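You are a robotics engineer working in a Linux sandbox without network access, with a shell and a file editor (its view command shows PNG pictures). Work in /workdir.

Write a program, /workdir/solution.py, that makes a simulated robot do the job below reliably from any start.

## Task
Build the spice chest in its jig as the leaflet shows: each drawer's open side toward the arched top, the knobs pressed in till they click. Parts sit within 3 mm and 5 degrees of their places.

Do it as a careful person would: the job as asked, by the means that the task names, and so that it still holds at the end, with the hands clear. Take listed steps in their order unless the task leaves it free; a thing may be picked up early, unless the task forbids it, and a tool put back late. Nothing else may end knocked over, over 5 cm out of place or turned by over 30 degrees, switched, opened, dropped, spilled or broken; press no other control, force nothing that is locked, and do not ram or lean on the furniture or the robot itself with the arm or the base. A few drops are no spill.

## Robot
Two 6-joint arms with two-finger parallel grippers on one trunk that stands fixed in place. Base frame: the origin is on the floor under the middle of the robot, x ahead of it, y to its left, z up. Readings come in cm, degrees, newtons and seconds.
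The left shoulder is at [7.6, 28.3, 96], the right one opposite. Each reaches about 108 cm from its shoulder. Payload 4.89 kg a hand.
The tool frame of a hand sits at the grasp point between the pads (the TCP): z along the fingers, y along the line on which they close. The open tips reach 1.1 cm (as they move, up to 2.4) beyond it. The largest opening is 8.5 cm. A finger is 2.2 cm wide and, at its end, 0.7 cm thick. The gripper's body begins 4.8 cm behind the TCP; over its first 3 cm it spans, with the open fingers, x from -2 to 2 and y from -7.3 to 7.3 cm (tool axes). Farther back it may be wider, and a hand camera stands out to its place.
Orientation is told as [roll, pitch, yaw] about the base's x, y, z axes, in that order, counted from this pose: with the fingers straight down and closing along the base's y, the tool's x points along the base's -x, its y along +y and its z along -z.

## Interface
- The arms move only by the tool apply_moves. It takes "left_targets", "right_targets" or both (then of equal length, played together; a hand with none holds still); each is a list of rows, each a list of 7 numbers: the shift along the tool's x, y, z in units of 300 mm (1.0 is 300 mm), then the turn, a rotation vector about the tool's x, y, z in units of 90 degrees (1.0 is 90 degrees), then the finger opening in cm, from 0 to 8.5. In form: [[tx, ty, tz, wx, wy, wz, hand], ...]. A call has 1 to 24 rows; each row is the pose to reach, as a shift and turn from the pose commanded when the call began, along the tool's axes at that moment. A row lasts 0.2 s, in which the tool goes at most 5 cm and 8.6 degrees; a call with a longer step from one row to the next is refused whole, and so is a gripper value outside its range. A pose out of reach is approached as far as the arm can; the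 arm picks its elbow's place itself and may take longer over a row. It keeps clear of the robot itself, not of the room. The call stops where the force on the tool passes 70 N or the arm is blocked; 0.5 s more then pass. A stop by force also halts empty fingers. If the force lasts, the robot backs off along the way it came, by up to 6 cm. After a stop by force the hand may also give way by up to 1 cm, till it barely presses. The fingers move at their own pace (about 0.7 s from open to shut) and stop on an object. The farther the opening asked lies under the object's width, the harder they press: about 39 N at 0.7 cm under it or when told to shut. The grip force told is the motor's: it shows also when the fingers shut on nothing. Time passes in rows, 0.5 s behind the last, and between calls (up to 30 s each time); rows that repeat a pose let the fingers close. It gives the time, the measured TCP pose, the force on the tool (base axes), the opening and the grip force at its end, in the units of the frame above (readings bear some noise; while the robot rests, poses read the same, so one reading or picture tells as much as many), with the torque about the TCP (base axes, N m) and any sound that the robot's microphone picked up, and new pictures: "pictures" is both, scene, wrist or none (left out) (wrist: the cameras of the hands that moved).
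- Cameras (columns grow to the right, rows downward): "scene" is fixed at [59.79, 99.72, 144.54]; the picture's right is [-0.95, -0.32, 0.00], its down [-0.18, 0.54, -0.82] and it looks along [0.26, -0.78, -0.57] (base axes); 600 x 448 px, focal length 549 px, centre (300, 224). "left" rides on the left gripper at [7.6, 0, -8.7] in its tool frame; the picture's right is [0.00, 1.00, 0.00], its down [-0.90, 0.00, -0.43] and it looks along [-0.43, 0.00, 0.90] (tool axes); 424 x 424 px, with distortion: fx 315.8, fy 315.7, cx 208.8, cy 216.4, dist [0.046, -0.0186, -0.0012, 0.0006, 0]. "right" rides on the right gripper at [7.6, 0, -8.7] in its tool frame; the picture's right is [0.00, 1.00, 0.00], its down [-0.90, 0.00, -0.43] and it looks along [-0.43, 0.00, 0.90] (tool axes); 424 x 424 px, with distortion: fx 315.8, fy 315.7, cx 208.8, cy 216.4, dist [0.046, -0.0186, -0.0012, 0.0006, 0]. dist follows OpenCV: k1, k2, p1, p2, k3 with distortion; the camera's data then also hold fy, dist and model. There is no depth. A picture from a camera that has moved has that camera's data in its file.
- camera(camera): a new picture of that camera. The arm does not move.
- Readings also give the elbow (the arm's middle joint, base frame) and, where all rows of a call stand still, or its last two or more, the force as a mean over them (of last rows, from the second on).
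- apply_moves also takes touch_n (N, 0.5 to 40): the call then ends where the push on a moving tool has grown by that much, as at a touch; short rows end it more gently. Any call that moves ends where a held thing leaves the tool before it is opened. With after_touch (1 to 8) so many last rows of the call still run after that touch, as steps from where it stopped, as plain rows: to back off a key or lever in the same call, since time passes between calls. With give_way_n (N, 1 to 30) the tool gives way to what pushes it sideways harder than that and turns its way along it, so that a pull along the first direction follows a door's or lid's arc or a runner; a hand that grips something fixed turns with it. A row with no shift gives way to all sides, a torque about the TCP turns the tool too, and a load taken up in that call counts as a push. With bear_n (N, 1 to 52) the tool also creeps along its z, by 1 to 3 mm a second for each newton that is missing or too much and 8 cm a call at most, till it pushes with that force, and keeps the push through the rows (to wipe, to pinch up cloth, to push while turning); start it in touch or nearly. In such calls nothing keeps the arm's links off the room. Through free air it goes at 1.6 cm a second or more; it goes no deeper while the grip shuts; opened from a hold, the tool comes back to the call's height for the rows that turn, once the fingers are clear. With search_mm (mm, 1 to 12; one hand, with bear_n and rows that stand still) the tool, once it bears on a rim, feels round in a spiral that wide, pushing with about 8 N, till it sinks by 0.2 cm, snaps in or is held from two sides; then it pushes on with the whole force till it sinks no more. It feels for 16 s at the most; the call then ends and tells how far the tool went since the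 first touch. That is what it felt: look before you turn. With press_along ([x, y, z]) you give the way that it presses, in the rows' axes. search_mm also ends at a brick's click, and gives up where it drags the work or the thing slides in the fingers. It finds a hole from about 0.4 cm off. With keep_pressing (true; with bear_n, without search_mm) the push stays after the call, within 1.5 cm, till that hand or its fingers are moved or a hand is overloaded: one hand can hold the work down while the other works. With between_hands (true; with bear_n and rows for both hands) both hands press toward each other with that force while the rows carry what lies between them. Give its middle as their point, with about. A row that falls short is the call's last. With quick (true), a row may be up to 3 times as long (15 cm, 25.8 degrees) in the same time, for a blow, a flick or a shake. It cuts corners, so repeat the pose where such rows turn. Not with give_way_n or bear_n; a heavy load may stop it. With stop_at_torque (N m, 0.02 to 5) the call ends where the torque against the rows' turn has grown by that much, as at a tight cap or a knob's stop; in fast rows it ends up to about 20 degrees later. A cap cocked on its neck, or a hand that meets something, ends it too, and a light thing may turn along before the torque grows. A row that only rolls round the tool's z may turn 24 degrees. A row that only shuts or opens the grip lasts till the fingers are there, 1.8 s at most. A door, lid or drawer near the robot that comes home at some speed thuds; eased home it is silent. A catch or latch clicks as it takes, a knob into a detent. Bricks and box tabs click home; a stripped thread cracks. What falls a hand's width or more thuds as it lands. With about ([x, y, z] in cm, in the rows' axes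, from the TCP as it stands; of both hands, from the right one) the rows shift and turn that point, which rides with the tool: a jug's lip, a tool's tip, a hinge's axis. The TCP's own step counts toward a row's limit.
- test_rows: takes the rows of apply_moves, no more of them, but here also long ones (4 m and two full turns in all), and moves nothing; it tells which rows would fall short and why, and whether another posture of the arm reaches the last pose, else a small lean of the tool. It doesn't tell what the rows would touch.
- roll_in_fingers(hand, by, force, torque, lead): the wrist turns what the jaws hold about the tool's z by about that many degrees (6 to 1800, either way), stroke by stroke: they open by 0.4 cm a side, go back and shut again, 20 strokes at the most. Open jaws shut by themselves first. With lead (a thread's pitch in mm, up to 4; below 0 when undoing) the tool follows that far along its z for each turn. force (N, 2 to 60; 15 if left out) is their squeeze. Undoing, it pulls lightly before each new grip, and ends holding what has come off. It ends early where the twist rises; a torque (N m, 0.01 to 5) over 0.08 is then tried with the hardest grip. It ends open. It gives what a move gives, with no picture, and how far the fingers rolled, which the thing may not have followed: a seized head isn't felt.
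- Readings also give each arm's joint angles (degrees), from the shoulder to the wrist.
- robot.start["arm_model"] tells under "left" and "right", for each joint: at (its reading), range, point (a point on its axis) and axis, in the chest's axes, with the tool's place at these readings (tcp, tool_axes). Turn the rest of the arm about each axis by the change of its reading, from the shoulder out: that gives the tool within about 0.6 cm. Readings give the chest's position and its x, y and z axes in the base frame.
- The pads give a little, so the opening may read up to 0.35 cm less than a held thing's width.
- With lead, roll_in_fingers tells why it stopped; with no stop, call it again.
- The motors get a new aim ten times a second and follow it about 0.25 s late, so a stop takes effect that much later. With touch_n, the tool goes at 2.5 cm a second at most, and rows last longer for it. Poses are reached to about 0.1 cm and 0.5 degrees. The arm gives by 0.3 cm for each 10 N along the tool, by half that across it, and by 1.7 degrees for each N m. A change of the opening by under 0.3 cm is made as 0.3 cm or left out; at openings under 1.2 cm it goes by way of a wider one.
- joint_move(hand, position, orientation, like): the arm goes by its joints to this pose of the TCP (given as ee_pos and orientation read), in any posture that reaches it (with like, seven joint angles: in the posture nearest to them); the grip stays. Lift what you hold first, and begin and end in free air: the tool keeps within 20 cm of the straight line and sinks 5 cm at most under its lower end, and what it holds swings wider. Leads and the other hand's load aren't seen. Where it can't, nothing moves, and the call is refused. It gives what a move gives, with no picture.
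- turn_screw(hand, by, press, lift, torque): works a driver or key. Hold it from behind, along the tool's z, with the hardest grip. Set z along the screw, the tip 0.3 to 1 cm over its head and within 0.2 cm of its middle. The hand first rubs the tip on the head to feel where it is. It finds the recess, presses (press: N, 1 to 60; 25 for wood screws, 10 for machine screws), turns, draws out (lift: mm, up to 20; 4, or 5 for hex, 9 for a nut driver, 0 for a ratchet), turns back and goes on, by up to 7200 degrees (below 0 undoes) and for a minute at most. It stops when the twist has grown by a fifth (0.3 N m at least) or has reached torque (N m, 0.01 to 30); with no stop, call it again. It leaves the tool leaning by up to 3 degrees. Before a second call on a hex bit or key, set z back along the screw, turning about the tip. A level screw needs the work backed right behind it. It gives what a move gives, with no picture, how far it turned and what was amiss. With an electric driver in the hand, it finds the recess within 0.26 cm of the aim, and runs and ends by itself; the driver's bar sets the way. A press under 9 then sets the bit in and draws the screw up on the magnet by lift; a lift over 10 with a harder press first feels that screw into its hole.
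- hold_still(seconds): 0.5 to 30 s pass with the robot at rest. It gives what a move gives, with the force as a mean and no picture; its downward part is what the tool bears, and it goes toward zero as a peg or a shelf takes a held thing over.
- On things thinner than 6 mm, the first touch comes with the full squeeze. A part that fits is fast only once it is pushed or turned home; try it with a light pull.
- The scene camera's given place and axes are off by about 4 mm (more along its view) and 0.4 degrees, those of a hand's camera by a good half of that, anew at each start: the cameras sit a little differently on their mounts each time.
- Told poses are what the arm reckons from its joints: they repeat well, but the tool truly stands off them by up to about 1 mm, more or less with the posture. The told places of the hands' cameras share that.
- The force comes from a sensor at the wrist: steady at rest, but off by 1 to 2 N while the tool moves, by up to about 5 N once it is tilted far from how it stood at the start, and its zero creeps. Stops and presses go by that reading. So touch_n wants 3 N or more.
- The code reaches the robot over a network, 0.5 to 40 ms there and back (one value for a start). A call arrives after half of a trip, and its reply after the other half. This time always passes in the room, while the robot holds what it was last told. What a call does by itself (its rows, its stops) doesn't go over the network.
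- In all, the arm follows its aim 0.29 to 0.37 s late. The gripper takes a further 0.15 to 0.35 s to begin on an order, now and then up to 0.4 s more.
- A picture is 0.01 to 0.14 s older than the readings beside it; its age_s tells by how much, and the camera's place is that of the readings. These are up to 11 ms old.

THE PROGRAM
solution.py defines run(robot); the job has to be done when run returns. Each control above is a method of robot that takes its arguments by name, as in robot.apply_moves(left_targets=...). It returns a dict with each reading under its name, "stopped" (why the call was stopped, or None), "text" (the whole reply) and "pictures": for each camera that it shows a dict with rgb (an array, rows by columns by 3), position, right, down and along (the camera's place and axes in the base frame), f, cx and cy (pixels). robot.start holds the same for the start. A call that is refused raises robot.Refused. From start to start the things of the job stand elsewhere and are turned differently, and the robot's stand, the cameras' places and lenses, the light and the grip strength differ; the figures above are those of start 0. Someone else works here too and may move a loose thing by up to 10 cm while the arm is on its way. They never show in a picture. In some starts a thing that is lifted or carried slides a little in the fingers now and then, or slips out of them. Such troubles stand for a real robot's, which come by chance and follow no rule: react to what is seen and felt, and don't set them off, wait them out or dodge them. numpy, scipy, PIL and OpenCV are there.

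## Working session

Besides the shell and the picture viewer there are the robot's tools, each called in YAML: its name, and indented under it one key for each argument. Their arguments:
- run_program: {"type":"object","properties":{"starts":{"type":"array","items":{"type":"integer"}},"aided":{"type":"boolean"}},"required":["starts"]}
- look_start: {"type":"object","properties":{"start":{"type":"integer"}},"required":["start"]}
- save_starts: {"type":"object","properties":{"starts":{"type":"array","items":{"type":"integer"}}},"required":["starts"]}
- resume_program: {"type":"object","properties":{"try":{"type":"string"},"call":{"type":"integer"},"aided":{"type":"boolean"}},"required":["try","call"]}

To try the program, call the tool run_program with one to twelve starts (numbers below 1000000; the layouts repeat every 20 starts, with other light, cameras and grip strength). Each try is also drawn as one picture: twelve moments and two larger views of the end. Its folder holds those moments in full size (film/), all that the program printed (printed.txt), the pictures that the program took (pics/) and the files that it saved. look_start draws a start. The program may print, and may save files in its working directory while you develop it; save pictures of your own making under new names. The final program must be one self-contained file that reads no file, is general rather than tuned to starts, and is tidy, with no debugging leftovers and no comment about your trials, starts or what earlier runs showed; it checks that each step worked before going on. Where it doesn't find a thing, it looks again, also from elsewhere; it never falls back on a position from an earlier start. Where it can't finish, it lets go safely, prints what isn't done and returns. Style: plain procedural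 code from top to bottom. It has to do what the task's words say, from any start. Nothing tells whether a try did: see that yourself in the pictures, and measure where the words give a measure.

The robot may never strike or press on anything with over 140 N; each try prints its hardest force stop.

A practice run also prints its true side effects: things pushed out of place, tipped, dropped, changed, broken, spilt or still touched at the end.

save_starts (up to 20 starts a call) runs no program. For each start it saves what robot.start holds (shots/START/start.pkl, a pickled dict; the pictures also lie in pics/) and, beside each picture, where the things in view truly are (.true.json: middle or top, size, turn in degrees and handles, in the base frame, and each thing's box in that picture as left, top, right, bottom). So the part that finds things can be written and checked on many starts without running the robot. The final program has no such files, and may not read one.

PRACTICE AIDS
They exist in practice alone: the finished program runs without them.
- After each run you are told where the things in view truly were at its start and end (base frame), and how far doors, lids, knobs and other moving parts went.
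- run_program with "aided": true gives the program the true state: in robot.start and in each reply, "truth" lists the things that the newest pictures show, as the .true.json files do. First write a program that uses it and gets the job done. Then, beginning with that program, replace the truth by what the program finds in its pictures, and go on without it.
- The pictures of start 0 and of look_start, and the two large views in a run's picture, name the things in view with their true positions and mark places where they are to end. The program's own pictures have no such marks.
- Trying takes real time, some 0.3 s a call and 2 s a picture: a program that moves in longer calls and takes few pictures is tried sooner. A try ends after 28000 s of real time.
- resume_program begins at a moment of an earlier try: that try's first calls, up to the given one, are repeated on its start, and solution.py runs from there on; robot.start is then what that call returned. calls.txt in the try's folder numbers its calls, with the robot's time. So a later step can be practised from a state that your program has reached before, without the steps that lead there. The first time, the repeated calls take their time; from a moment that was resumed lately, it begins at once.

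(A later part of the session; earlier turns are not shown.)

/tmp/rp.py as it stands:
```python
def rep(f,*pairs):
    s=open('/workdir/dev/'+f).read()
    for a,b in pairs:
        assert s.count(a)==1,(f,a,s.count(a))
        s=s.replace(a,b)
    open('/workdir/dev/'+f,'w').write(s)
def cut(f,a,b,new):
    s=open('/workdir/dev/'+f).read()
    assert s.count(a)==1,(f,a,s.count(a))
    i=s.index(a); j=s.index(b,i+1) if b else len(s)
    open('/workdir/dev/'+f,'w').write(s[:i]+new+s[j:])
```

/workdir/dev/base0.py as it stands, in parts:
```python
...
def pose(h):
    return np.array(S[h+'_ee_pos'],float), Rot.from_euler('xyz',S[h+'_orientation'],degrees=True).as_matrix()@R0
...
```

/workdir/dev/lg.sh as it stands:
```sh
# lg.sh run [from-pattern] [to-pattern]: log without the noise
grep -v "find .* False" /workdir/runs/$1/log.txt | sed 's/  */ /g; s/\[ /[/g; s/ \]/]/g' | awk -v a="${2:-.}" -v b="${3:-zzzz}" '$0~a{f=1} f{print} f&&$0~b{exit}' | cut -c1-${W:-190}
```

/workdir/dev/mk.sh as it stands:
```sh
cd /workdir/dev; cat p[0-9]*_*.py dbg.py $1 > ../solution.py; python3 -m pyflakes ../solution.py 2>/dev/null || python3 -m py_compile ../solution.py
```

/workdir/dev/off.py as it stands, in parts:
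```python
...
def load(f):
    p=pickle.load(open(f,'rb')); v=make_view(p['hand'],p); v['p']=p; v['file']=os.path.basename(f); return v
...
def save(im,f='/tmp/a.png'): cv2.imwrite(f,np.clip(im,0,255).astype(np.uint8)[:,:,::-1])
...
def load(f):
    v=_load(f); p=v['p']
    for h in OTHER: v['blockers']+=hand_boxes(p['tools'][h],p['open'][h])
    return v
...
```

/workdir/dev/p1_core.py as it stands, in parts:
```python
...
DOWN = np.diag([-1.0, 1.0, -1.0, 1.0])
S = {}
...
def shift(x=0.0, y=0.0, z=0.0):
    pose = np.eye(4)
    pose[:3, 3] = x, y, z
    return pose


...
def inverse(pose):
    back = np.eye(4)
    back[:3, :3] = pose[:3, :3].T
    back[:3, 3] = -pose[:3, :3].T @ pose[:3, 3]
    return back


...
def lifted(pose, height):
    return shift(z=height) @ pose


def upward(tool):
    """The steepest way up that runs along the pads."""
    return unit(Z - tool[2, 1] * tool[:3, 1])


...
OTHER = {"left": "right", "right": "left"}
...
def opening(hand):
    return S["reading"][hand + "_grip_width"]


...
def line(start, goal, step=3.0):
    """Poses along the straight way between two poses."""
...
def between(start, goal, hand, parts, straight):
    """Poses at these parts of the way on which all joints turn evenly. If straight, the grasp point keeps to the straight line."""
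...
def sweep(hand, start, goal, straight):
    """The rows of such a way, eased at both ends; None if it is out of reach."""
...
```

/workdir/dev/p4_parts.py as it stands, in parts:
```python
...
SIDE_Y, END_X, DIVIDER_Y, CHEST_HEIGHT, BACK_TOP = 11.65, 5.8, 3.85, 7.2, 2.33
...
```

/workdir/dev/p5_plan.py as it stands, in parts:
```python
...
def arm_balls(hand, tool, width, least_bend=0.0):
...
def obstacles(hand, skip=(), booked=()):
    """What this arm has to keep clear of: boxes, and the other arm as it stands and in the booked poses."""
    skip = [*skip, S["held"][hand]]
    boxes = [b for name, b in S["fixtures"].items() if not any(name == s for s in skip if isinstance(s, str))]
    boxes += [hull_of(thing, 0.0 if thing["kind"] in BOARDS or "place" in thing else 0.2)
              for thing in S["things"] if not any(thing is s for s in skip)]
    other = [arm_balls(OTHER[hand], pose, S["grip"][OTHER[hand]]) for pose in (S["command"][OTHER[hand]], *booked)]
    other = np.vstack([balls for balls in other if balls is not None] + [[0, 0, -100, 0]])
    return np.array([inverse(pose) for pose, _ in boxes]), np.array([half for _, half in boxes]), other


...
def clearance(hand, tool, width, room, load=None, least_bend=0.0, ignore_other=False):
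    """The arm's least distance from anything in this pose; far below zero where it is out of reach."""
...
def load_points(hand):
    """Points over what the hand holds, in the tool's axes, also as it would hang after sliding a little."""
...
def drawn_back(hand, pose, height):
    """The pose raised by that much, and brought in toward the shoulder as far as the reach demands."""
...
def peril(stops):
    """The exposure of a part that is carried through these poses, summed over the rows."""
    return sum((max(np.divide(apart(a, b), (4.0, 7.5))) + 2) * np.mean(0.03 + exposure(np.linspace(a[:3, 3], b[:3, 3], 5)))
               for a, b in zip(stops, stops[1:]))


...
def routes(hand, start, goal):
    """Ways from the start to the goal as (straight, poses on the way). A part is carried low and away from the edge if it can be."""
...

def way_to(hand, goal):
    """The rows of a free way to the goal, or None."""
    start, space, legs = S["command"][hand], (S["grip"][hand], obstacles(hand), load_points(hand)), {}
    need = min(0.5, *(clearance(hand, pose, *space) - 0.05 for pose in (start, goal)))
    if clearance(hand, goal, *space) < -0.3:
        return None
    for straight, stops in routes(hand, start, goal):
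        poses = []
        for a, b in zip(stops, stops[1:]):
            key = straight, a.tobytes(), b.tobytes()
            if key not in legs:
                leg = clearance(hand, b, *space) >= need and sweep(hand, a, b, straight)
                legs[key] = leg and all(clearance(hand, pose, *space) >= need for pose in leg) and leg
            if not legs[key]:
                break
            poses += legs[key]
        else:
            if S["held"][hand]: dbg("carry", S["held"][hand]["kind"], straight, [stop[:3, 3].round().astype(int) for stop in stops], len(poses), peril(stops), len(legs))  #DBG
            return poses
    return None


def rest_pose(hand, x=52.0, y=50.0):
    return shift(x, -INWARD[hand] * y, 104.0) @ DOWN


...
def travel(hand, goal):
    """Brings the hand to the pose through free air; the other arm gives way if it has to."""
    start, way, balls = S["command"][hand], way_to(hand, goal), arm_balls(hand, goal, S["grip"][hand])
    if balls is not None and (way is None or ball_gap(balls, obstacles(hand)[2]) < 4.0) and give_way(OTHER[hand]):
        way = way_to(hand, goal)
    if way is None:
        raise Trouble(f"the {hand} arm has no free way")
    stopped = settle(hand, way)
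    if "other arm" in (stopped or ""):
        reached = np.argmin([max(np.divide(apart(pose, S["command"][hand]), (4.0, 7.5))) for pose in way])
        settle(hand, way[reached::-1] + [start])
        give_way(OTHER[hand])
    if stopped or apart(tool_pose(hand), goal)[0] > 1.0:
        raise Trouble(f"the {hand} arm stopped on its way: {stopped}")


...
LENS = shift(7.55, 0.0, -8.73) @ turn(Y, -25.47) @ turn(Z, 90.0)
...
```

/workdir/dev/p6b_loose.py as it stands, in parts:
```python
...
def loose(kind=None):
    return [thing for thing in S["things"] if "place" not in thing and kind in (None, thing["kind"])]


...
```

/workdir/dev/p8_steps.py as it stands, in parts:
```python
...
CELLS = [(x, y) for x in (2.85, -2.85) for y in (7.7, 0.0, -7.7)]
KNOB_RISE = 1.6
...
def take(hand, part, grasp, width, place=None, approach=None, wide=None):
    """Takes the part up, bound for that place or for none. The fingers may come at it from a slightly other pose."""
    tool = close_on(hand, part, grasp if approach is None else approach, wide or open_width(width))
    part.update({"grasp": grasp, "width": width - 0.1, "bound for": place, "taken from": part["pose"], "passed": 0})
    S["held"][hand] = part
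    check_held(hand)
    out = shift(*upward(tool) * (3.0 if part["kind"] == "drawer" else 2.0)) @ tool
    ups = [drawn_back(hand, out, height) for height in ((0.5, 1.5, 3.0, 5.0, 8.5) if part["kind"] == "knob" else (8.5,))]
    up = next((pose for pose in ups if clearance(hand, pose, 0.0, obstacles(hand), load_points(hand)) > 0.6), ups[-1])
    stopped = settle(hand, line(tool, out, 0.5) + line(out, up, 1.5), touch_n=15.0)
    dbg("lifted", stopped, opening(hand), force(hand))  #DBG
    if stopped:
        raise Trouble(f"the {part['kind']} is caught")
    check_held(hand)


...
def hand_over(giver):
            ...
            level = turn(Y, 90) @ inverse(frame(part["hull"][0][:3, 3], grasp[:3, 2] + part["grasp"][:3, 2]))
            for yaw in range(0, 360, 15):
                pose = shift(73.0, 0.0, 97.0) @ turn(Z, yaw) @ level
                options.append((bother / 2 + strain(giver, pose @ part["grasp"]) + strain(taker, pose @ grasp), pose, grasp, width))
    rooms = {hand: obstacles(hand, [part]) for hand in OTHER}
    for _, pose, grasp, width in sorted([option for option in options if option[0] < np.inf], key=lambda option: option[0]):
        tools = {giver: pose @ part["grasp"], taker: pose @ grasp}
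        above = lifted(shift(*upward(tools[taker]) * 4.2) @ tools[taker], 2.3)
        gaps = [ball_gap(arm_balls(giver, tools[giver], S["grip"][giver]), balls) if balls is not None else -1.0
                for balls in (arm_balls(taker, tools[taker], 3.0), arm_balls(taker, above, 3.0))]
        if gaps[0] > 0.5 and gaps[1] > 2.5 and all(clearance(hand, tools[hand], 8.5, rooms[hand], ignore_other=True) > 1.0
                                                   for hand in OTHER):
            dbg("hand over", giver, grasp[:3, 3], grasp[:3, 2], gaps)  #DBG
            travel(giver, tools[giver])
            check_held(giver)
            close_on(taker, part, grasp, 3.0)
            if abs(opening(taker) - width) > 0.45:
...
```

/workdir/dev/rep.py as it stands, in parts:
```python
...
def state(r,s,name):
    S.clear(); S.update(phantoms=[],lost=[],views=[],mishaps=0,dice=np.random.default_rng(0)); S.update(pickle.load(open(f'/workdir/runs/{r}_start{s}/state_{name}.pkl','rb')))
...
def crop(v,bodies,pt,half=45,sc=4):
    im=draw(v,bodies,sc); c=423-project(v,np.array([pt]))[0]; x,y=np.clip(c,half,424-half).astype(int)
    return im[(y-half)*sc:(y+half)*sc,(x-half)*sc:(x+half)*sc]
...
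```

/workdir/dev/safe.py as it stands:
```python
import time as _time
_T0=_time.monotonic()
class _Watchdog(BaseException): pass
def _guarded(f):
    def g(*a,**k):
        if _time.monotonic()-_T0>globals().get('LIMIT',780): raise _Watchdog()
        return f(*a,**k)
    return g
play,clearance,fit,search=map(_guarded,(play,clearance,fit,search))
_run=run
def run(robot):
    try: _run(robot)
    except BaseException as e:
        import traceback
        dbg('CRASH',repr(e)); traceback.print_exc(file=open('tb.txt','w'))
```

View /tmp/a.png

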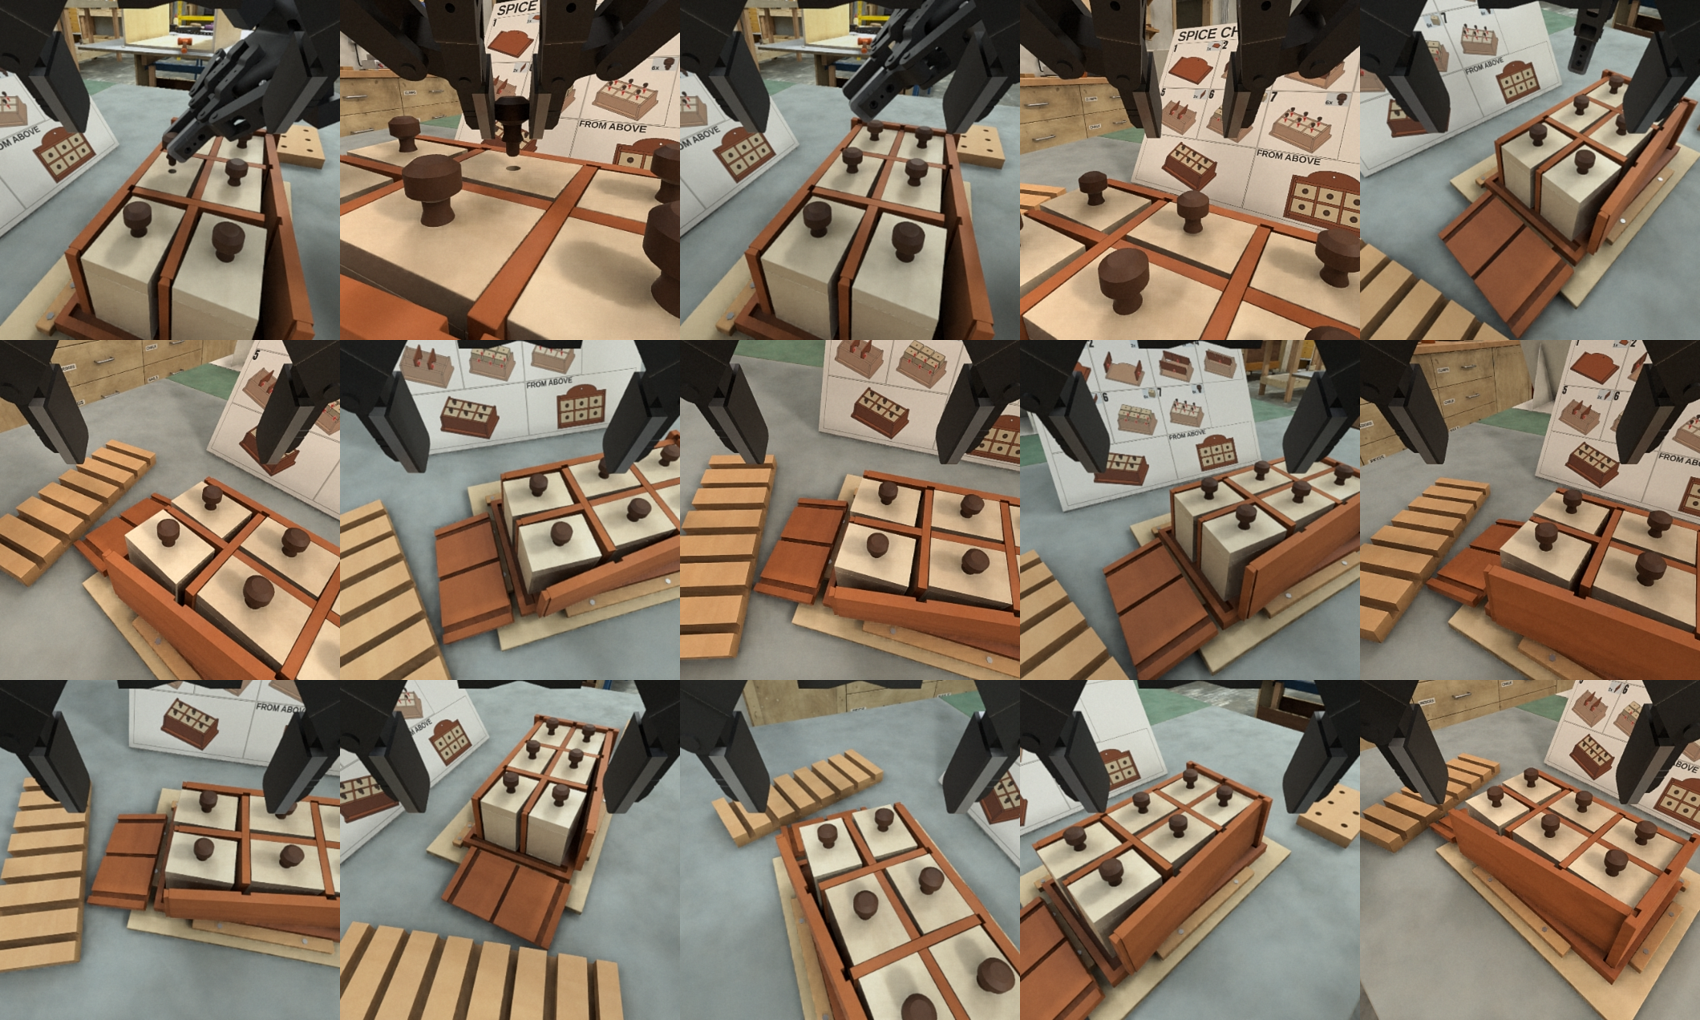

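```bash
cd /workdir/runs/049_start303; python3 - <<'E'
from PIL import Image,ImageDraw
import glob,os
fs=sorted(f for f in glob.glob('pics/*.png') if 545<=int(os.path.basename(f)[:3])<=657 and os.path.basename(f)[3]=='_')
print(len(fs))
im=Image.new('RGB',(7*250,((len(fs)+6)//7)*250))
for k,n in enumerate(fs):
    t=Image.open(n).rotate(180).resize((250,250)); ImageDraw.Draw(t).text((3,3),os.path.basename(n)[:5],fill=(255,255,0)); im.paste(t,(k%7*250,k//7*250))
im.save('/tmp/a.png')
E
awk '$1>=530 && $1<=610' calls.txt | awk '{printf "%s:%s%s ",$1,$2,substr($4,1,1)}'
```

```text
30
530:1117.3c 531:1119.9a 532:1121.7a 533:1123.8a 534:1126.4a 535:1129.8a 536:1131.4a 537:1133.5a 538:1135.8a 539:1140.1a 540:1140.1c 541:1143.1a 542:1143.1c 543:1146.5a 544:1151.5a 545:1151.5c 546:1154.2a 547:1155.8a 548:1158.2a 549:1163.1a 550:1164.5a 551:1170.3a 552:1174.4a 553:1176.6a 554:1180.7a 555:1180.7c 556:1180.7c 557:1183.4a 558:1183.4c 559:1183.4c 560:1187.0a 561:1188.8a 562:1190.7a 563:1192.7a 564:1192.7c 565:1192.7c 566:1195.2a 567:1200.6a 568:1201.6a 569:1204.5a 570:1209.3a 571:1211.1a 572:1213.1a 573:1217.0a 574:1217.0c 575:1219.6a 576:1219.6c 577:1222.3a 578:1222.3c 579:1225.0a 580:1225.0c 581:1231.7a 582:1235.8a 583:1235.8c 584:1239.4a 585:1239.4c 586:1242.3a 587:1247.3a 588:1247.3c 589:1250.0a 590:1251.6a 591:1254.1a 592:1257.2a 593:1258.8a 594:1261.7a 595:1267.5a 596:1269.8a 597:1274.2a 598:1274.2c 599:1274.2c 600:1277.1a 601:1277.1c 602:1277.2c 603:1280.9a 604:1282.8a 605:1284.4a 606:1286.4a 607:1286.4c 608:1286.5c 609:1288.8a 610:1293.3a 
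```

View /tmp/a.png

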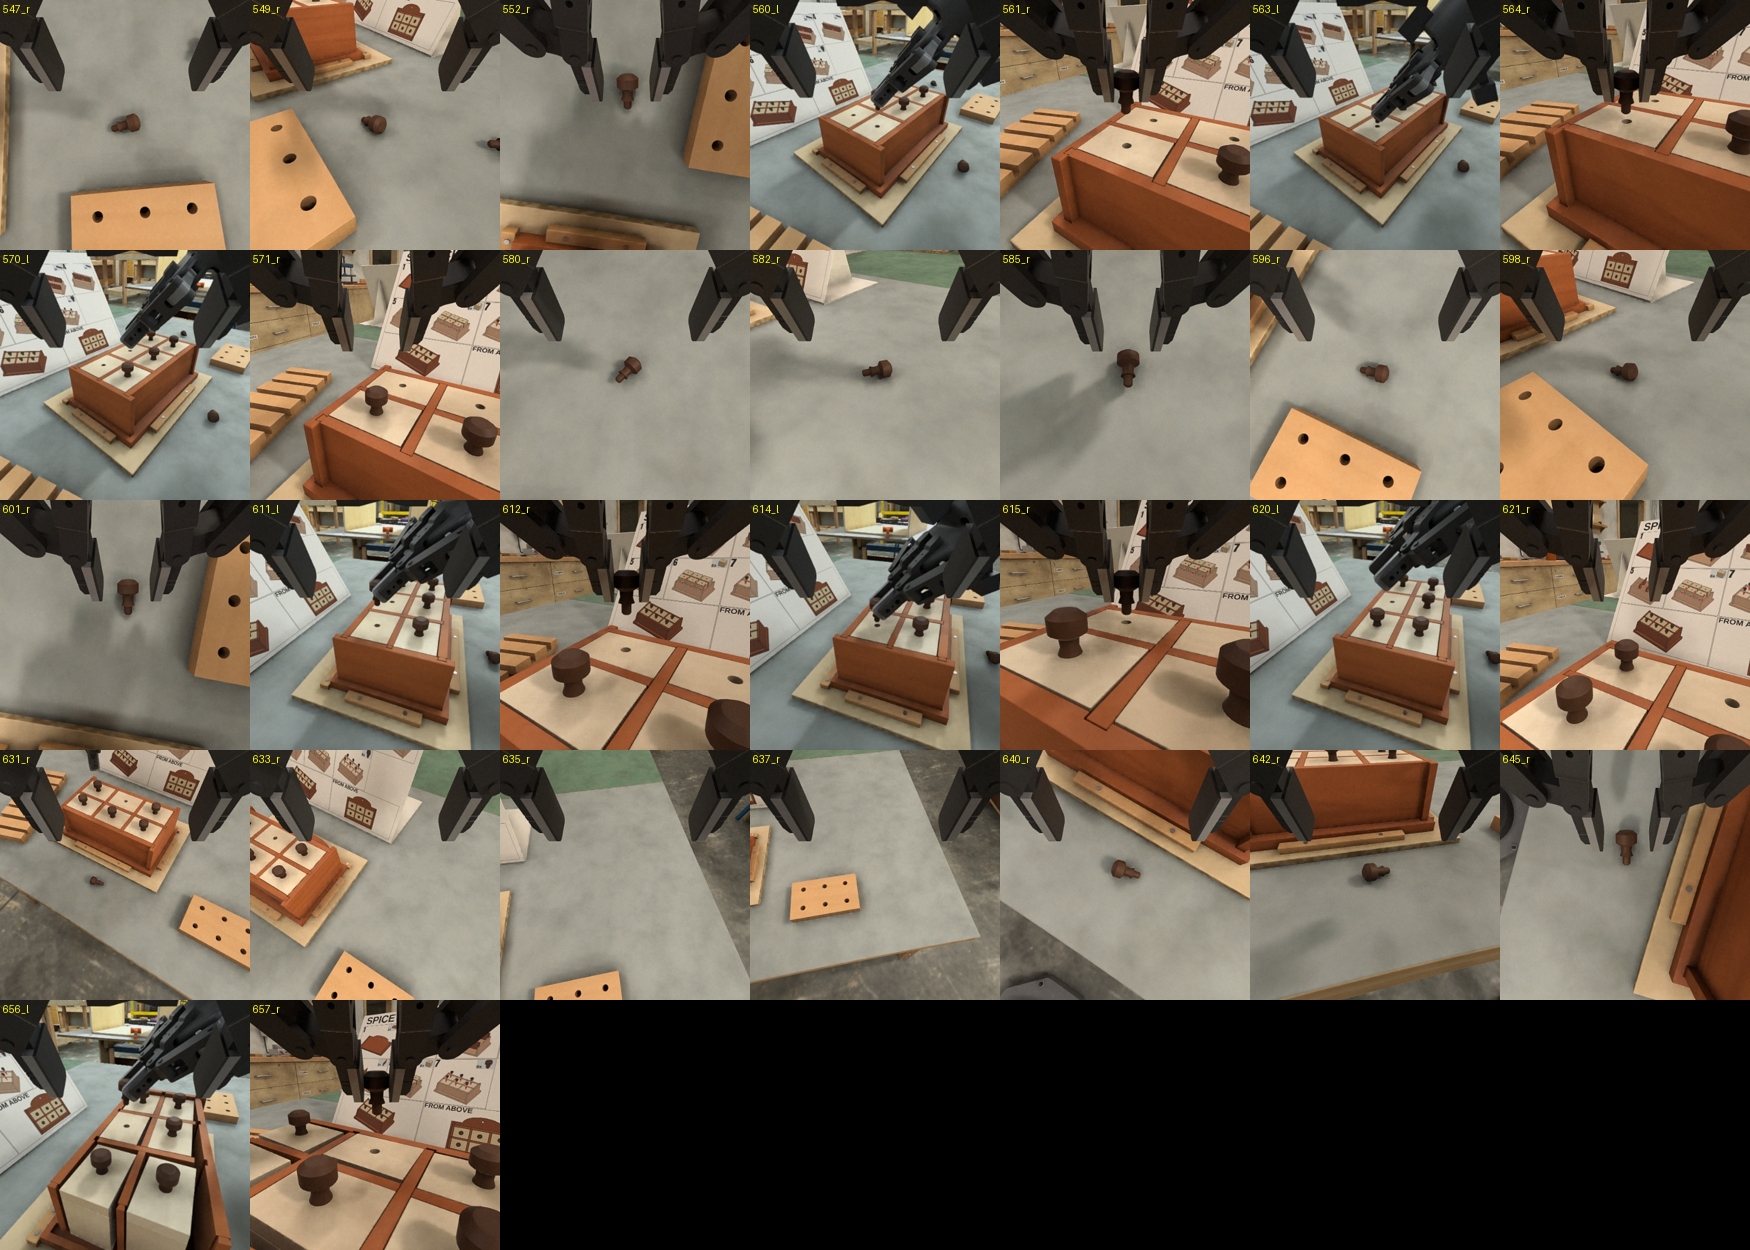

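```bash
cd /workdir/dev; cat > ../solution.py <<'E'
def run(robot):
    print(robot.start["text"])
    for c in ("scene", "left", "right"):
        robot.camera(camera=c)
E
cat ../runs/049_start303/pics/645_right.json; echo; cat ../runs/049_start303/pics/657_right.json
```

```text
{"position": [70.51, -2.91, 91.7], "right": [-0.9594, -0.2818, 0.001], "down": [-0.2815, 0.9581, -0.0531], "along": [0.0139, -0.0513, -0.9986], "f": 315.8, "cx": 208.8, "cy": 216.4, "fy": 315.7, "dist": [0.046, -0.0186, -0.0012, 0.0006, 0], "model": "radial", "age_s": 0.042}
{"position": [76.64, -5.57, 90.91], "right": [-0.5015, 0.8652, -0.0014], "down": [0.2876, 0.1681, 0.9429], "along": [0.816, 0.4725, -0.333], "f": 315.8, "cx": 208.8, "cy": 216.4, "fy": 315.7, "dist": [0.046, -0.0186, -0.0012, 0.0006, 0], "model": "radial", "age_s": 0.024}
```

resume_program:
  try: "049_start303"
  call: 592

```text
start 303: the program ran to its end; ended at 1257 s after 3 calls; force stops 1, the hardest at 83 N; side effects: chest knob5 is still touched; picture: runs/050_start303/film.png
truly, at the start (base frame, cm): divider middle [71.1, 26.7, 78.4], turned -74.0 degrees; side board middle [74.8, 27.8, 78.7], turned -74.0 degrees; divider middle [78.6, 28.9, 78.4], turned 106.0 degrees; side board middle [82.3, 30.0, 78.7], turned 106.0 degrees; end board middle [86.1, 31.1, 78.4], turned -74.0 degrees; notched shelf board middle [89.8, 32.1, 78.4], turned -74.0 degrees; end board middle [93.6, 33.2, 78.4], turned 106.0 degrees; spice drawer middle [68.0, -42.8, 77.6], turned 46.0 degrees; spice drawer middle [89.4, -20.0, 77.6], turned 82.0 degrees; spice drawer middle [69.6, -8.8, 77.6], turned 19.0 degrees; spice drawer middle [89.7, -48.3, 77.6], turned 86.0 degrees; spice drawer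 middle [108.7, -26.0, 77.6], turned -122.0 degrees; spice drawer middle [81.9, -47.3, 77.6], turned 85.0 degrees; turned knob middle [92.8, -38.0, 75.0], turned 140.0 degrees; turned knob middle [62.3, -23.7, 75.6], turned 34.0 degrees; turned knob middle [89.5, -32.5, 75.0], turned 149.0 degrees
truly, at the end (base frame, cm): divider middle [84.7, -2.9, 79.9], turned 2.0 degrees; side board middle [85.0, -10.8, 80.2], turned 1.0 degrees; divider middle [84.5, 4.8, 79.9], turned -178.0 degrees; side board middle [84.2, 18.0, 76.3], turned -180.0 degrees; end board middle [77.9, 0.7, 80.1], turned -84.0 degrees; notched shelf board middle [84.6, 0.9, 79.9], turned -88.0 degrees; end board middle [90.8, 1.0, 79.9], turned 90.0 degrees; spice drawer middle [87.7, -6.7, 79.9], turned -88.0 degrees; spice drawer middle [82.0, -6.9, 79.9], turned -88.0 degrees; spice drawer middle [87.8, 1.0, 79.9], turned -89.0 degrees; spice drawer middle [81.2, 9.1, 79.9], turned -91.0 degrees; spice drawer middle [87.3, 9.3, 79.9], turned -92.0 degrees; spice drawer middle [81.8, 0.8, 79.9], turned -88.0 degrees; turned knob middle [87.3, 9.3, 84.2], turned -137.0 degrees; turned knob middle [82.0, -6.9, 84.2], turned 53.0 degrees; turned knob middle [81.2, 9.1, 84.2], turned -110.0 degrees
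time: 1257.2
left_ee_pos: [52.13, 49.9, 104.14]
left_orientation: [0.0, 0.7, -0.1]
left_wrist_force: [-0.4, -0.3, -0.4]
left_wrist_torque: [0.0, -0.1, 0.0]
left_grip_width: 0.0
left_grip_force: 33.2
left_joint angles: [-26.3, -3.9, 0.0, 108.6, 104.1, 90.3, -26.4]
left_elbow: [3.8, 40.1, 138.41]
right_ee_pos: [76.95, -13.94, 84.19]
right_orientation: [0.6, 27.3, 107.8]
right_wrist_force: [1.3, -2.0, 0.7]
right_wrist_torque: [0.28, 0.15, -0.05]
right_grip_width: 1.91
right_grip_force: 40.5
right_joint angles: [19.9, 48.9, 0.0, 68.4, 115.5, 117.3, -87.3]
right_elbow: [35.91, -30.5, 124.01]
right joints allow a turn about the tool's z of: [260.0, -80.0]
chest position: [0.07, -0.08, 95.99]
chest axes: [[1.0, -0.0002, -0.0007], [0.0002, 1.0, 0.0007], [0.0007, -0.0007, 1.0]]
stops so far: 1, the hardest at 83 N
stopped in row 11 (right hand): the force on the tool passed its limit at 83 N (the readings are from after the stop); the commanded pose is now the measured one
```

```bash
cd /workdir/dev; cp final_a.py ../solution.py; cd ../runs/050_start303; ls pics; python3 - <<'E'
from PIL import Image
import glob
fs=sorted(glob.glob('pics/*.png'))
s=[f for f in fs if 'scene' in f][-1]; r=[f for f in fs if 'right' in f][-1]
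im=Image.new('RGB',(1700,800)); im.paste(Image.open(s).crop((150,60,450,330)).resize((889,800),Image.LANCZOS),(0,0)); im.paste(Image.open(r).rotate(180).resize((800,800)),(900,0)); im.save('/tmp/a.png')
E
```

```text
651_scene.json
651_scene.png
652_left.json
652_left.png
653_right.json
653_right.png
```

View /tmp/a.png

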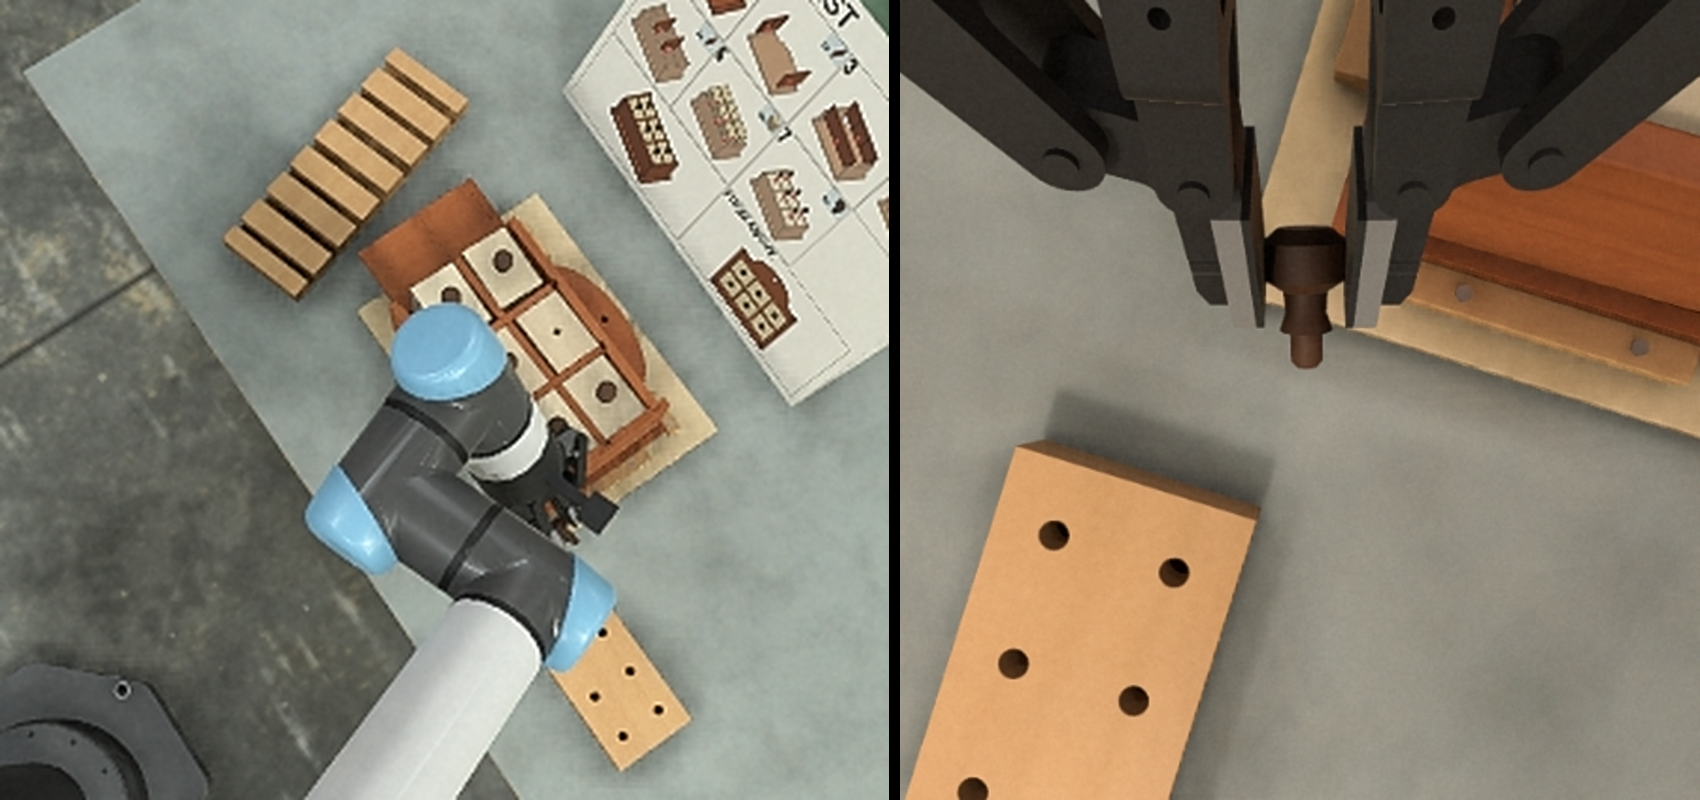

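```bash
cd /workdir/dev; cat > /tmp/t303.py <<'E'
exec(open('/workdir/dev/rep.py').read())
state('039',243,'18')
print(S['back']['pose'][:3,3],[k[1:] for k in S['placed'] if k[0]=='knob'])
def tool_of(f):
    j=json.load(open('/workdir/runs/049_start303/pics/'+f)); T=shift(*j['position']); T[:3,:3]=Rotation.from_matrix(np.array([j[k] for k in ('right','down','along')]).T).as_matrix(); return T@inverse(LENS)
A=tool_of('645_right.json'); G=tool_of('657_right.json')
stop=shift(76.95,-13.94,84.19); stop[:3,:3]=Rotation.from_euler('xyz',[0.6,27.3,107.8],degrees=True).as_matrix(); stop=stop@DOWN
eul=lambda T:Rotation.from_matrix((T@DOWN)[:3,:3]).as_euler('xyz',degrees=True).round(0)
print(A[:3,3],eul(A),G[:3,3],eul(G))
# all knobs but the far middle one
ks=[p for k,p in S['placed'].items() if k[0]=='knob']
kn=loose('knob')[0]
for p,c in zip(ks,[c for c in CELLS if c!=(2.85,0.0)]): p['pose']=S['back']['pose']@shift(*c,CHEST_HEIGHT+KNOB_RISE)
S['command']['left']=rest_pose('left'); S['grip']['right']=0.0
tool=shift(*-upward(A)*2.0)@lifted(A,-1.5)
kn['pose']=tool@inverse(inverse(S['back']['pose']@shift(2.85,0,CHEST_HEIGHT+KNOB_RISE+3.9))@G); kn['grasp']=inverse(kn['pose'])@tool; print('knob',kn['pose'][:3,3],kn['pose'][:3,2])
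S['held']['right']=kn
room=obstacles('right')
for w in (0.0,1.9): print('stop pose clearance',w,clearance('right',stop,w,room,load_points('right')))
out=shift(*upward(tool)*2.0)@tool
ups=[drawn_back('right',out,h) for h in (0.5,1.5,3,5,8.5)]
up=next(p for p in ups if clearance('right',p,0.0,room,load_points('right'))>0.6); S['command']['right']=up
if __name__=='__main__':
  way=way_to('right',G)
  for a,b in zip([up]+way,way):
    print(b[:3,3].round(1),eul(b),[round(clearance('right',p,w,room,load_points('right')),2) for w in (0.0,) for p in line(a,b,1.0)], round(clearance('right',b,1.9,room,load_points('right')),2))
E
python3 /tmp/t303.py | sed 's/np.float64//g' | head -30
```

```text
[84.911  0.916 76.335] [((-2.85), (-7.7)), ((2.85), (-7.7)), ((-2.85), (0.0)), ((-2.85), (7.7)), ((2.85), (0.0))]
[69.803 -0.547 80.425] [  0.  29. 106.] [86.601  0.203 90.091] [ -0. -45.  30.]
knob [69.948 -1.161 75.329] [-0.268  0.921  0.283]
stop pose clearance 0.0 1.3832524491487919
stop pose clearance 1.9 1.163548202366505
carry knob True ([70 -1 80] [70 -1 83] [ 85 -26  83] [ 85 -26  83] [ 85 -26  93] [87  0 93] [87  0 90]) 50 6.43 66
[69.8 -0.5 80.9] [  0.  29. 106.] [(1.76)] 1.76
[69.8 -0.5 81.9] [  0.  29. 106.] [(2.76)] 2.76
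[69.8 -0.5 82.9] [  0.  29. 106.] [(3.76)] 3.76
[69.8 -0.5 83.4] [  0.  29. 106.] [(4.26)] 4.26
[70.5 -1.7 83.4] [  0.  28. 106.] [(4.26), (4.26)] 4.26
[71.8 -3.9 83.4] [  0.  28. 106.] [(4.23), (4.02), (3.84)] 3.48
[73.6 -7.  83.4] [  0.  28. 106.] [(3.61), (3.16), (2.34), (1.59)] 1.59
[ 75.5 -10.2  83.4] [  0.  28. 106.] [(1.0), (0.53), (0.26), (0.58)] -0.1
[ 77.3 -13.3  83.4] [  0.  28. 106.] [(-0.0), (-0.47), (0.02), (0.57)] 0.35
[ 79.2 -16.5  83.4] [  0.  28. 106.] [(0.73), (1.07), (1.58), (2.18)] 1.96
[ 81.1 -19.6  83.4] [  0.  28. 106.] [(2.85), (3.26), (3.44), (3.78)] 3.78
[ 82.9 -22.8  83.4] [  0.  28. 106.] [(4.11), (4.25), (4.25), (4.25)] 4.25
[ 84.2 -25.   83.4] [  0.  28. 106.] [(4.25), (4.26), (4.26)] 4.26
[ 84.9 -26.1  83.4] [  0.  29. 106.] [(4.26), (4.26)] 4.26
[ 84.9 -26.1  83.4] [ -2.  27. 104.] [(4.2)] 4.2
[ 84.9 -26.1  83.4] [-5. 25. 99.] [(4.1)] 4.1
[ 84.9 -26.1  83.4] [-9. 21. 93.] [(4.03), (3.96)] 3.96
[ 84.9 -26.1  83.4] [-13.  17.  87.] [(3.9), (3.85)] 3.85
[ 84.9 -26.1  83.4] [-15.  12.  82.] [(3.77)] 3.77
[ 84.9 -26.1  83.4] [-17.   7.  78.] [(3.71)] 3.71
[ 84.9 -26.1  83.4] [-19.   2.  73.] [(3.68)] 3.68
[ 84.9 -26.1  83.4] [-20.  -3.  69.] [(3.68)] 3.68
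[ 84.9 -26.1  83.4] [-20.  -8.  65.] [(3.71)] 3.71
[ 84.9 -26.1  83.4] [-20. -13.  62.] [(3.76)] 3.76
```

```bash
cd /workdir/dev; cat > /tmp/e.py <<'E'
exec(open('/tmp/rp.py').read())
cut('p5_plan.py','def way_to(hand, goal):','def rest_pose','''def keeps_clear(hand, poses, space, need):
    """Whether the arm keeps the distance that each pose needs all along the way; near things, also between the poses."""
    before = 0.0
    for a, b in zip(poses, poses[1:]):
        gap = clearance(hand, b, *space)
        if gap < need(b) or min(before, gap) < 3.5 and any(
                clearance(hand, pose, *space) < need(pose) for pose in between(a, b, hand, (0.25, 0.5, 0.75), True)):
            return False
        before = gap
    return True


def way_to(hand, goal):
    """The rows of a free way to the goal, or None. If it can be, it is one with room to spare but for its first and last stretch."""
    start, space, legs = S["command"][hand], (opening(hand), obstacles(hand), load_points(hand)), {}
    tight = min(0.5, *(clearance(hand, pose, *space) - 0.1 for pose in (start, goal)))
    if clearance(hand, goal, *space) < -0.3:
        return None
    ends = np.array([start[:3, 3], goal[:3, 3]])
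    for margin, (straight, stops) in itertools.product((1.5, tight), routes(hand, start, goal)):
        poses, need = [], lambda pose: margin if np.linalg.norm(ends - pose[:3, 3], axis=1).min() > 5.0 else tight
        for a, b in zip(stops, stops[1:]):
            key = margin, straight, a.tobytes(), b.tobytes()
            if key not in legs:
                leg = clearance(hand, b, *space) >= need(b) and sweep(hand, a, b, straight)
                legs[key] = leg and keeps_clear(hand, [a] + leg, space, need) and leg
            if not legs[key]:
                break
            poses += legs[key]
        else:
            if S["held"][hand] or margin < 1: dbg("carry", S["held"][hand] and S["held"][hand]["kind"], margin, straight, [stop[:3, 3].round().astype(int) for stop in stops], len(poses), "back" in S and peril(stops), len(legs))  #DBG
            return poses
    dbg("NO WAY", hand, start[:3, 3], goal[:3, 3], tight)  #DBG
    return None


''')
rep('p5_plan.py',
('''arm_balls(OTHER[hand], pose, S["grip"][OTHER[hand]])''','''arm_balls(OTHER[hand], pose, opening(OTHER[hand]))'''),
('''arm_balls(hand, goal, S["grip"][hand])''','''arm_balls(hand, goal, opening(hand))'''))
rep('p8_steps.py',
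('''if clearance(hand, pose, 0.0, obstacles(hand), load_points(hand)) > 0.6)''','''if clearance(hand, pose, width, obstacles(hand), load_points(hand)) > 0.8)'''),
('''arm_balls(giver, tools[giver], S["grip"][giver])''','''arm_balls(giver, tools[giver], opening(giver))'''))
E
python3 /tmp/e.py; grep -n 'S\["grip"\]' p*_*.py | cut -c1-140; sed -i "s/^state('039',243,'18')/state('039',243,'18'); S['reading']={'left_grip_width':0.0,'right_grip_width':1.9}/; s/for w in (0.0,) for p/for w in (1.9,) for p/; s/way=way_to('right',G)/t=time.time(); way=way_to('right',G); print(time.time()-t)/" /tmp/t303.py; python3 /tmp/t303.py | sed 's/np.float64//g' | sed -n '6,22p'
```

```text
p1_core.py:145:        S["grip"][hand] = min(8.5, robot.start[hand + "_grip_width"])
p1_core.py:171:        rows = [[*(step[:3, 3] / 30.0), *(rotvec(step) / 90.0), S["grip"][hand]] for step in steps]
p1_core.py:237:    S["grip"][hand] = float(np.clip(width, 0.0, 8.5))
p5_plan.py:218:            if S["grip"][hand] < 8.5:
carry knob 1.50 True ([70 -1 80] [70 -5 80] [70 -5 93] [87  0 93] [87  0 90]) 35 7.62 79
0.7892270088195801
[69.8 -0.6 80.4] [ -2.  27. 104.] [(1.2)] 1.2
[69.8 -0.8 80.4] [-5. 25. 99.] [(1.09)] 1.09
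[69.8 -1.1 80.4] [-9. 21. 93.] [(1.02), (0.96)] 0.96
[69.8 -1.4 80.4] [-12.  17.  88.] [(0.84)] 0.84
[69.8 -1.7 80.4] [-14.  12.  82.] [(0.76)] 0.76
[69.8 -2.  80.4] [-16.   7.  78.] [(0.69)] 0.69
[69.8 -2.2 80.4] [-18.   2.  73.] [(0.66)] 0.66
[69.8 -2.5 80.4] [-18.  -3.  69.] [(0.65)] 0.65
[69.9 -2.8 80.4] [-19.  -8.  65.] [(0.67)] 0.67
[69.9 -3.1 80.4] [-18. -13.  61.] [(0.72)] 0.72
[69.9 -3.4 80.4] [-18. -18.  57.] [(0.8)] 0.8
[69.9 -3.6 80.4] [-16. -23.  54.] [(0.91)] 0.91
[69.9 -3.9 80.4] [-14. -28.  50.] [(1.04)] 1.04
[69.9 -4.2 80.4] [-12. -33.  45.] [(1.2)] 1.2
[69.9 -4.5 80.4] [ -9. -37.  41.] [(1.38)] 1.38
```

```bash
cd /workdir/dev; cat > /tmp/e.py <<'E'
exec(open('/tmp/rp.py').read())
rep('p5_plan.py',
('''    tight = min(0.5, *(clearance(hand, pose, *space) - 0.1 for pose in (start, goal)))
    if clearance(hand, goal, *space) < -0.3:
        return None
    ends = np.array([start[:3, 3], goal[:3, 3]])
    for margin, (straight, stops) in itertools.product((1.5, tight), routes(hand, start, goal)):
        poses, need = [], lambda pose: margin if np.linalg.norm(ends - pose[:3, 3], axis=1).min() > 5.0 else tight
''','''    ends = [(pose, clearance(hand, pose, *space) - 0.1) for pose in (start, goal)]
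    if ends[1][1] < -0.4:
        return None
    for margin, (straight, stops) in itertools.product((1.5, min(0.5, ends[0][1], ends[1][1])), routes(hand, start, goal)):
        poses = []
'''),
('''>= need(b) and sweep''','''>= needed(b, margin, ends) and sweep'''),
('''[a] + leg, space, need)''','''[a] + leg, space, margin, ends)'''),
(''', goal[:3, 3], tight)''',''', goal[:3, 3], ends[0][1], ends[1][1])'''),
('''def keeps_clear(hand, poses, space, need):
    """Whether the arm keeps the distance that each pose needs all along the way; near things, also between the poses."""
''','''def needed(pose, margin, ends):
    """The clearance asked for in a pose: the margin or, close to an end of the way, as much as there is at that end."""
    return min([margin] + [gap for end, gap in ends if np.linalg.norm((pose - end) * (20, 20, 20, 1)) < 6.0])


def keeps_clear(hand, poses, space, margin, ends):
    """Whether the arm has the clearance asked for in each of the poses and, where it is near things, between them."""
'''),
('''        if gap < need(b) or min(before, gap) < 3.5 and any(
                clearance(hand, pose, *space) < need(pose) for pose in between(a, b, hand, (0.25, 0.5, 0.75), True)):
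            return False
''','''        probes = between(a, b, hand, (0.25, 0.5, 0.75), True) if -9.0 < min(before, gap) < 3.5 else []
        if gap < needed(b, margin, ends) or any(clearance(hand, pose, *space) < needed(pose, margin, ends) for pose in probes):
            return False
'''))
E
python3 /tmp/e.py;  python3 /tmp/t303.py | sed 's/np.float64//g' | sed -n '6,26p'; sed -n '/^def needed/,/^def rest_pose/p' p5_plan.py | cut -c1-150
```

```text
carry knob 1.50 True ([70 -1 80] [70 -1 83] [ 77 -26  83] [ 77 -26  93] [87  0 93] [87  0 90]) 40 8.18 87
0.6956918239593506
[69.8 -0.5 80.9] [  0.  29. 106.] [(1.76)] 1.76
[69.8 -0.5 81.9] [  0.  29. 106.] [(2.76)] 2.76
[69.8 -0.5 82.9] [  0.  29. 106.] [(3.76)] 3.76
[69.8 -0.5 83.4] [  0.  29. 106.] [(4.26)] 4.26
[70.  -1.1 83.4] [ -1.  27. 104.] [(4.19)] 4.19
[70.3 -2.2 83.4] [-4. 24. 99.] [(4.13), (4.06)] 4.06
[70.7 -3.8 83.4] [-6. 20. 93.] [(3.98), (3.9)] 3.9
[71.1 -5.4 83.4] [-9. 15. 87.] [(3.83), (3.77)] 3.77
[71.6 -7.  83.4] [-10.  11.  82.] [(3.69), (3.52)] 3.52
[72.  -8.6 83.4] [-12.   6.  77.] [(3.35), (3.19)] 3.19
[ 72.5 -10.1  83.4] [-12.   1.  72.] [(3.06), (2.73)] 2.73
[ 72.9 -11.7  83.4] [-13.  -4.  68.] [(2.34), (2.05)] 2.05
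[ 73.3 -13.3  83.4] [-13.  -9.  64.] [(1.83), (1.87)] 1.87
[ 73.8 -14.9  83.4] [-13. -14.  59.] [(2.16), (2.15)] 2.15
[ 74.2 -16.5  83.4] [-12. -18.  55.] [(2.38), (2.8)] 2.8
[ 74.7 -18.1  83.4] [-11. -23.  51.] [(3.2), (3.52)] 3.52
[ 75.1 -19.7  83.4] [-10. -28.  47.] [(3.07), (2.67)] 2.67
[ 75.5 -21.2  83.4] [ -8. -32.  43.] [(2.39), (2.25)] 2.25
[ 76.  -22.8  83.4] [ -6. -37.  39.] [(2.28), (2.19)] 2.19
def needed(pose, margin, ends):
    """The clearance asked for in a pose: the margin or, close to an end of the way, as much as there is at that end."""
    return min([margin] + [gap for end, gap in ends if np.linalg.norm((pose - end) * (20, 20, 20, 1)) < 6.0])


def keeps_clear(hand, poses, space, margin, ends):
    """Whether the arm has the clearance asked for in each of the poses and, where it is near things, between them."""
    before = 0.0
    for a, b in zip(poses, poses[1:]):
        gap = clearance(hand, b, *space)
        probes = between(a, b, hand, (0.25, 0.5, 0.75), True) if -9.0 < min(before, gap) < 3.5 else []
        if gap < needed(b, margin, ends) or any(clearance(hand, pose, *space) < needed(pose, margin, ends) for pose in probes):
            return False
        before = gap
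    return True


def way_to(hand, goal):
    """The rows of a free way to the goal, or None. If it can be, it is one with room to spare but for its first and last stretch."""
    start, space, legs = S["command"][hand], (opening(hand), obstacles(hand), load_points(hand)), {}
    ends = [(pose, clearance(hand, pose, *space) - 0.1) for pose in (start, goal)]
    if ends[1][1] < -0.4:
        return None
    for margin, (straight, stops) in itertools.product((1.5, min(0.5, ends[0][1], ends[1][1])), routes(hand, start, goal)):
        poses = []
        for a, b in zip(stops, stops[1:]):
            key = margin, straight, a.tobytes(), b.tobytes()
            if key not in legs:
                leg = clearance(hand, b, *space) >= needed(b, margin, ends) and sweep(hand, a, b, straight)
                legs[key] = leg and keeps_clear(hand, [a] + leg, space, margin, ends) and leg
            if not legs[key]:
                break
            poses += legs[key]
        else:
            if S["held"][hand] or margin < 1: dbg("carry", S["held"][hand] and S["held"][hand]["kind"], margin, straight, [stop[:3, 3].round().astype(
            return poses
    dbg("NO WAY", hand, start[:3, 3], goal[:3, 3], ends[0][1], ends[1][1])  #DBG
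    return None


def rest_pose(hand, x=52.0, y=50.0):
```

```bash
cd /workdir/dev; sh mk.sh safe.py; python3 -c "import ast;ast.parse(open('/workdir/solution.py').read())"; cat sum.sh
```

```text
for d in /workdir/runs/$1_start*; do n=$(basename $d); echo "== $n: $(grep -c CHECKPOINT $d/log.txt) steps $(tail -1 $d/log.txt | cut -c1-70) $(grep -c 'probe [1-9]' $d/log.txt) reprobes $(grep -c ' press ' $d/log.txt) presses $(grep -c 'plan rough' $d/log.txt) rough $(grep -c 'via \[' $d/log.txt) via"; sh /workdir/dev/lg.sh $n | grep "TROUBLE\|DROPPED\|probe [3-9]\|EVENT\|seek" | grep -v "EVENT snap" | sed 's/stopped in row.*//; s/ None$//' | cut -c1-130 | head -${2:-8}; done
```

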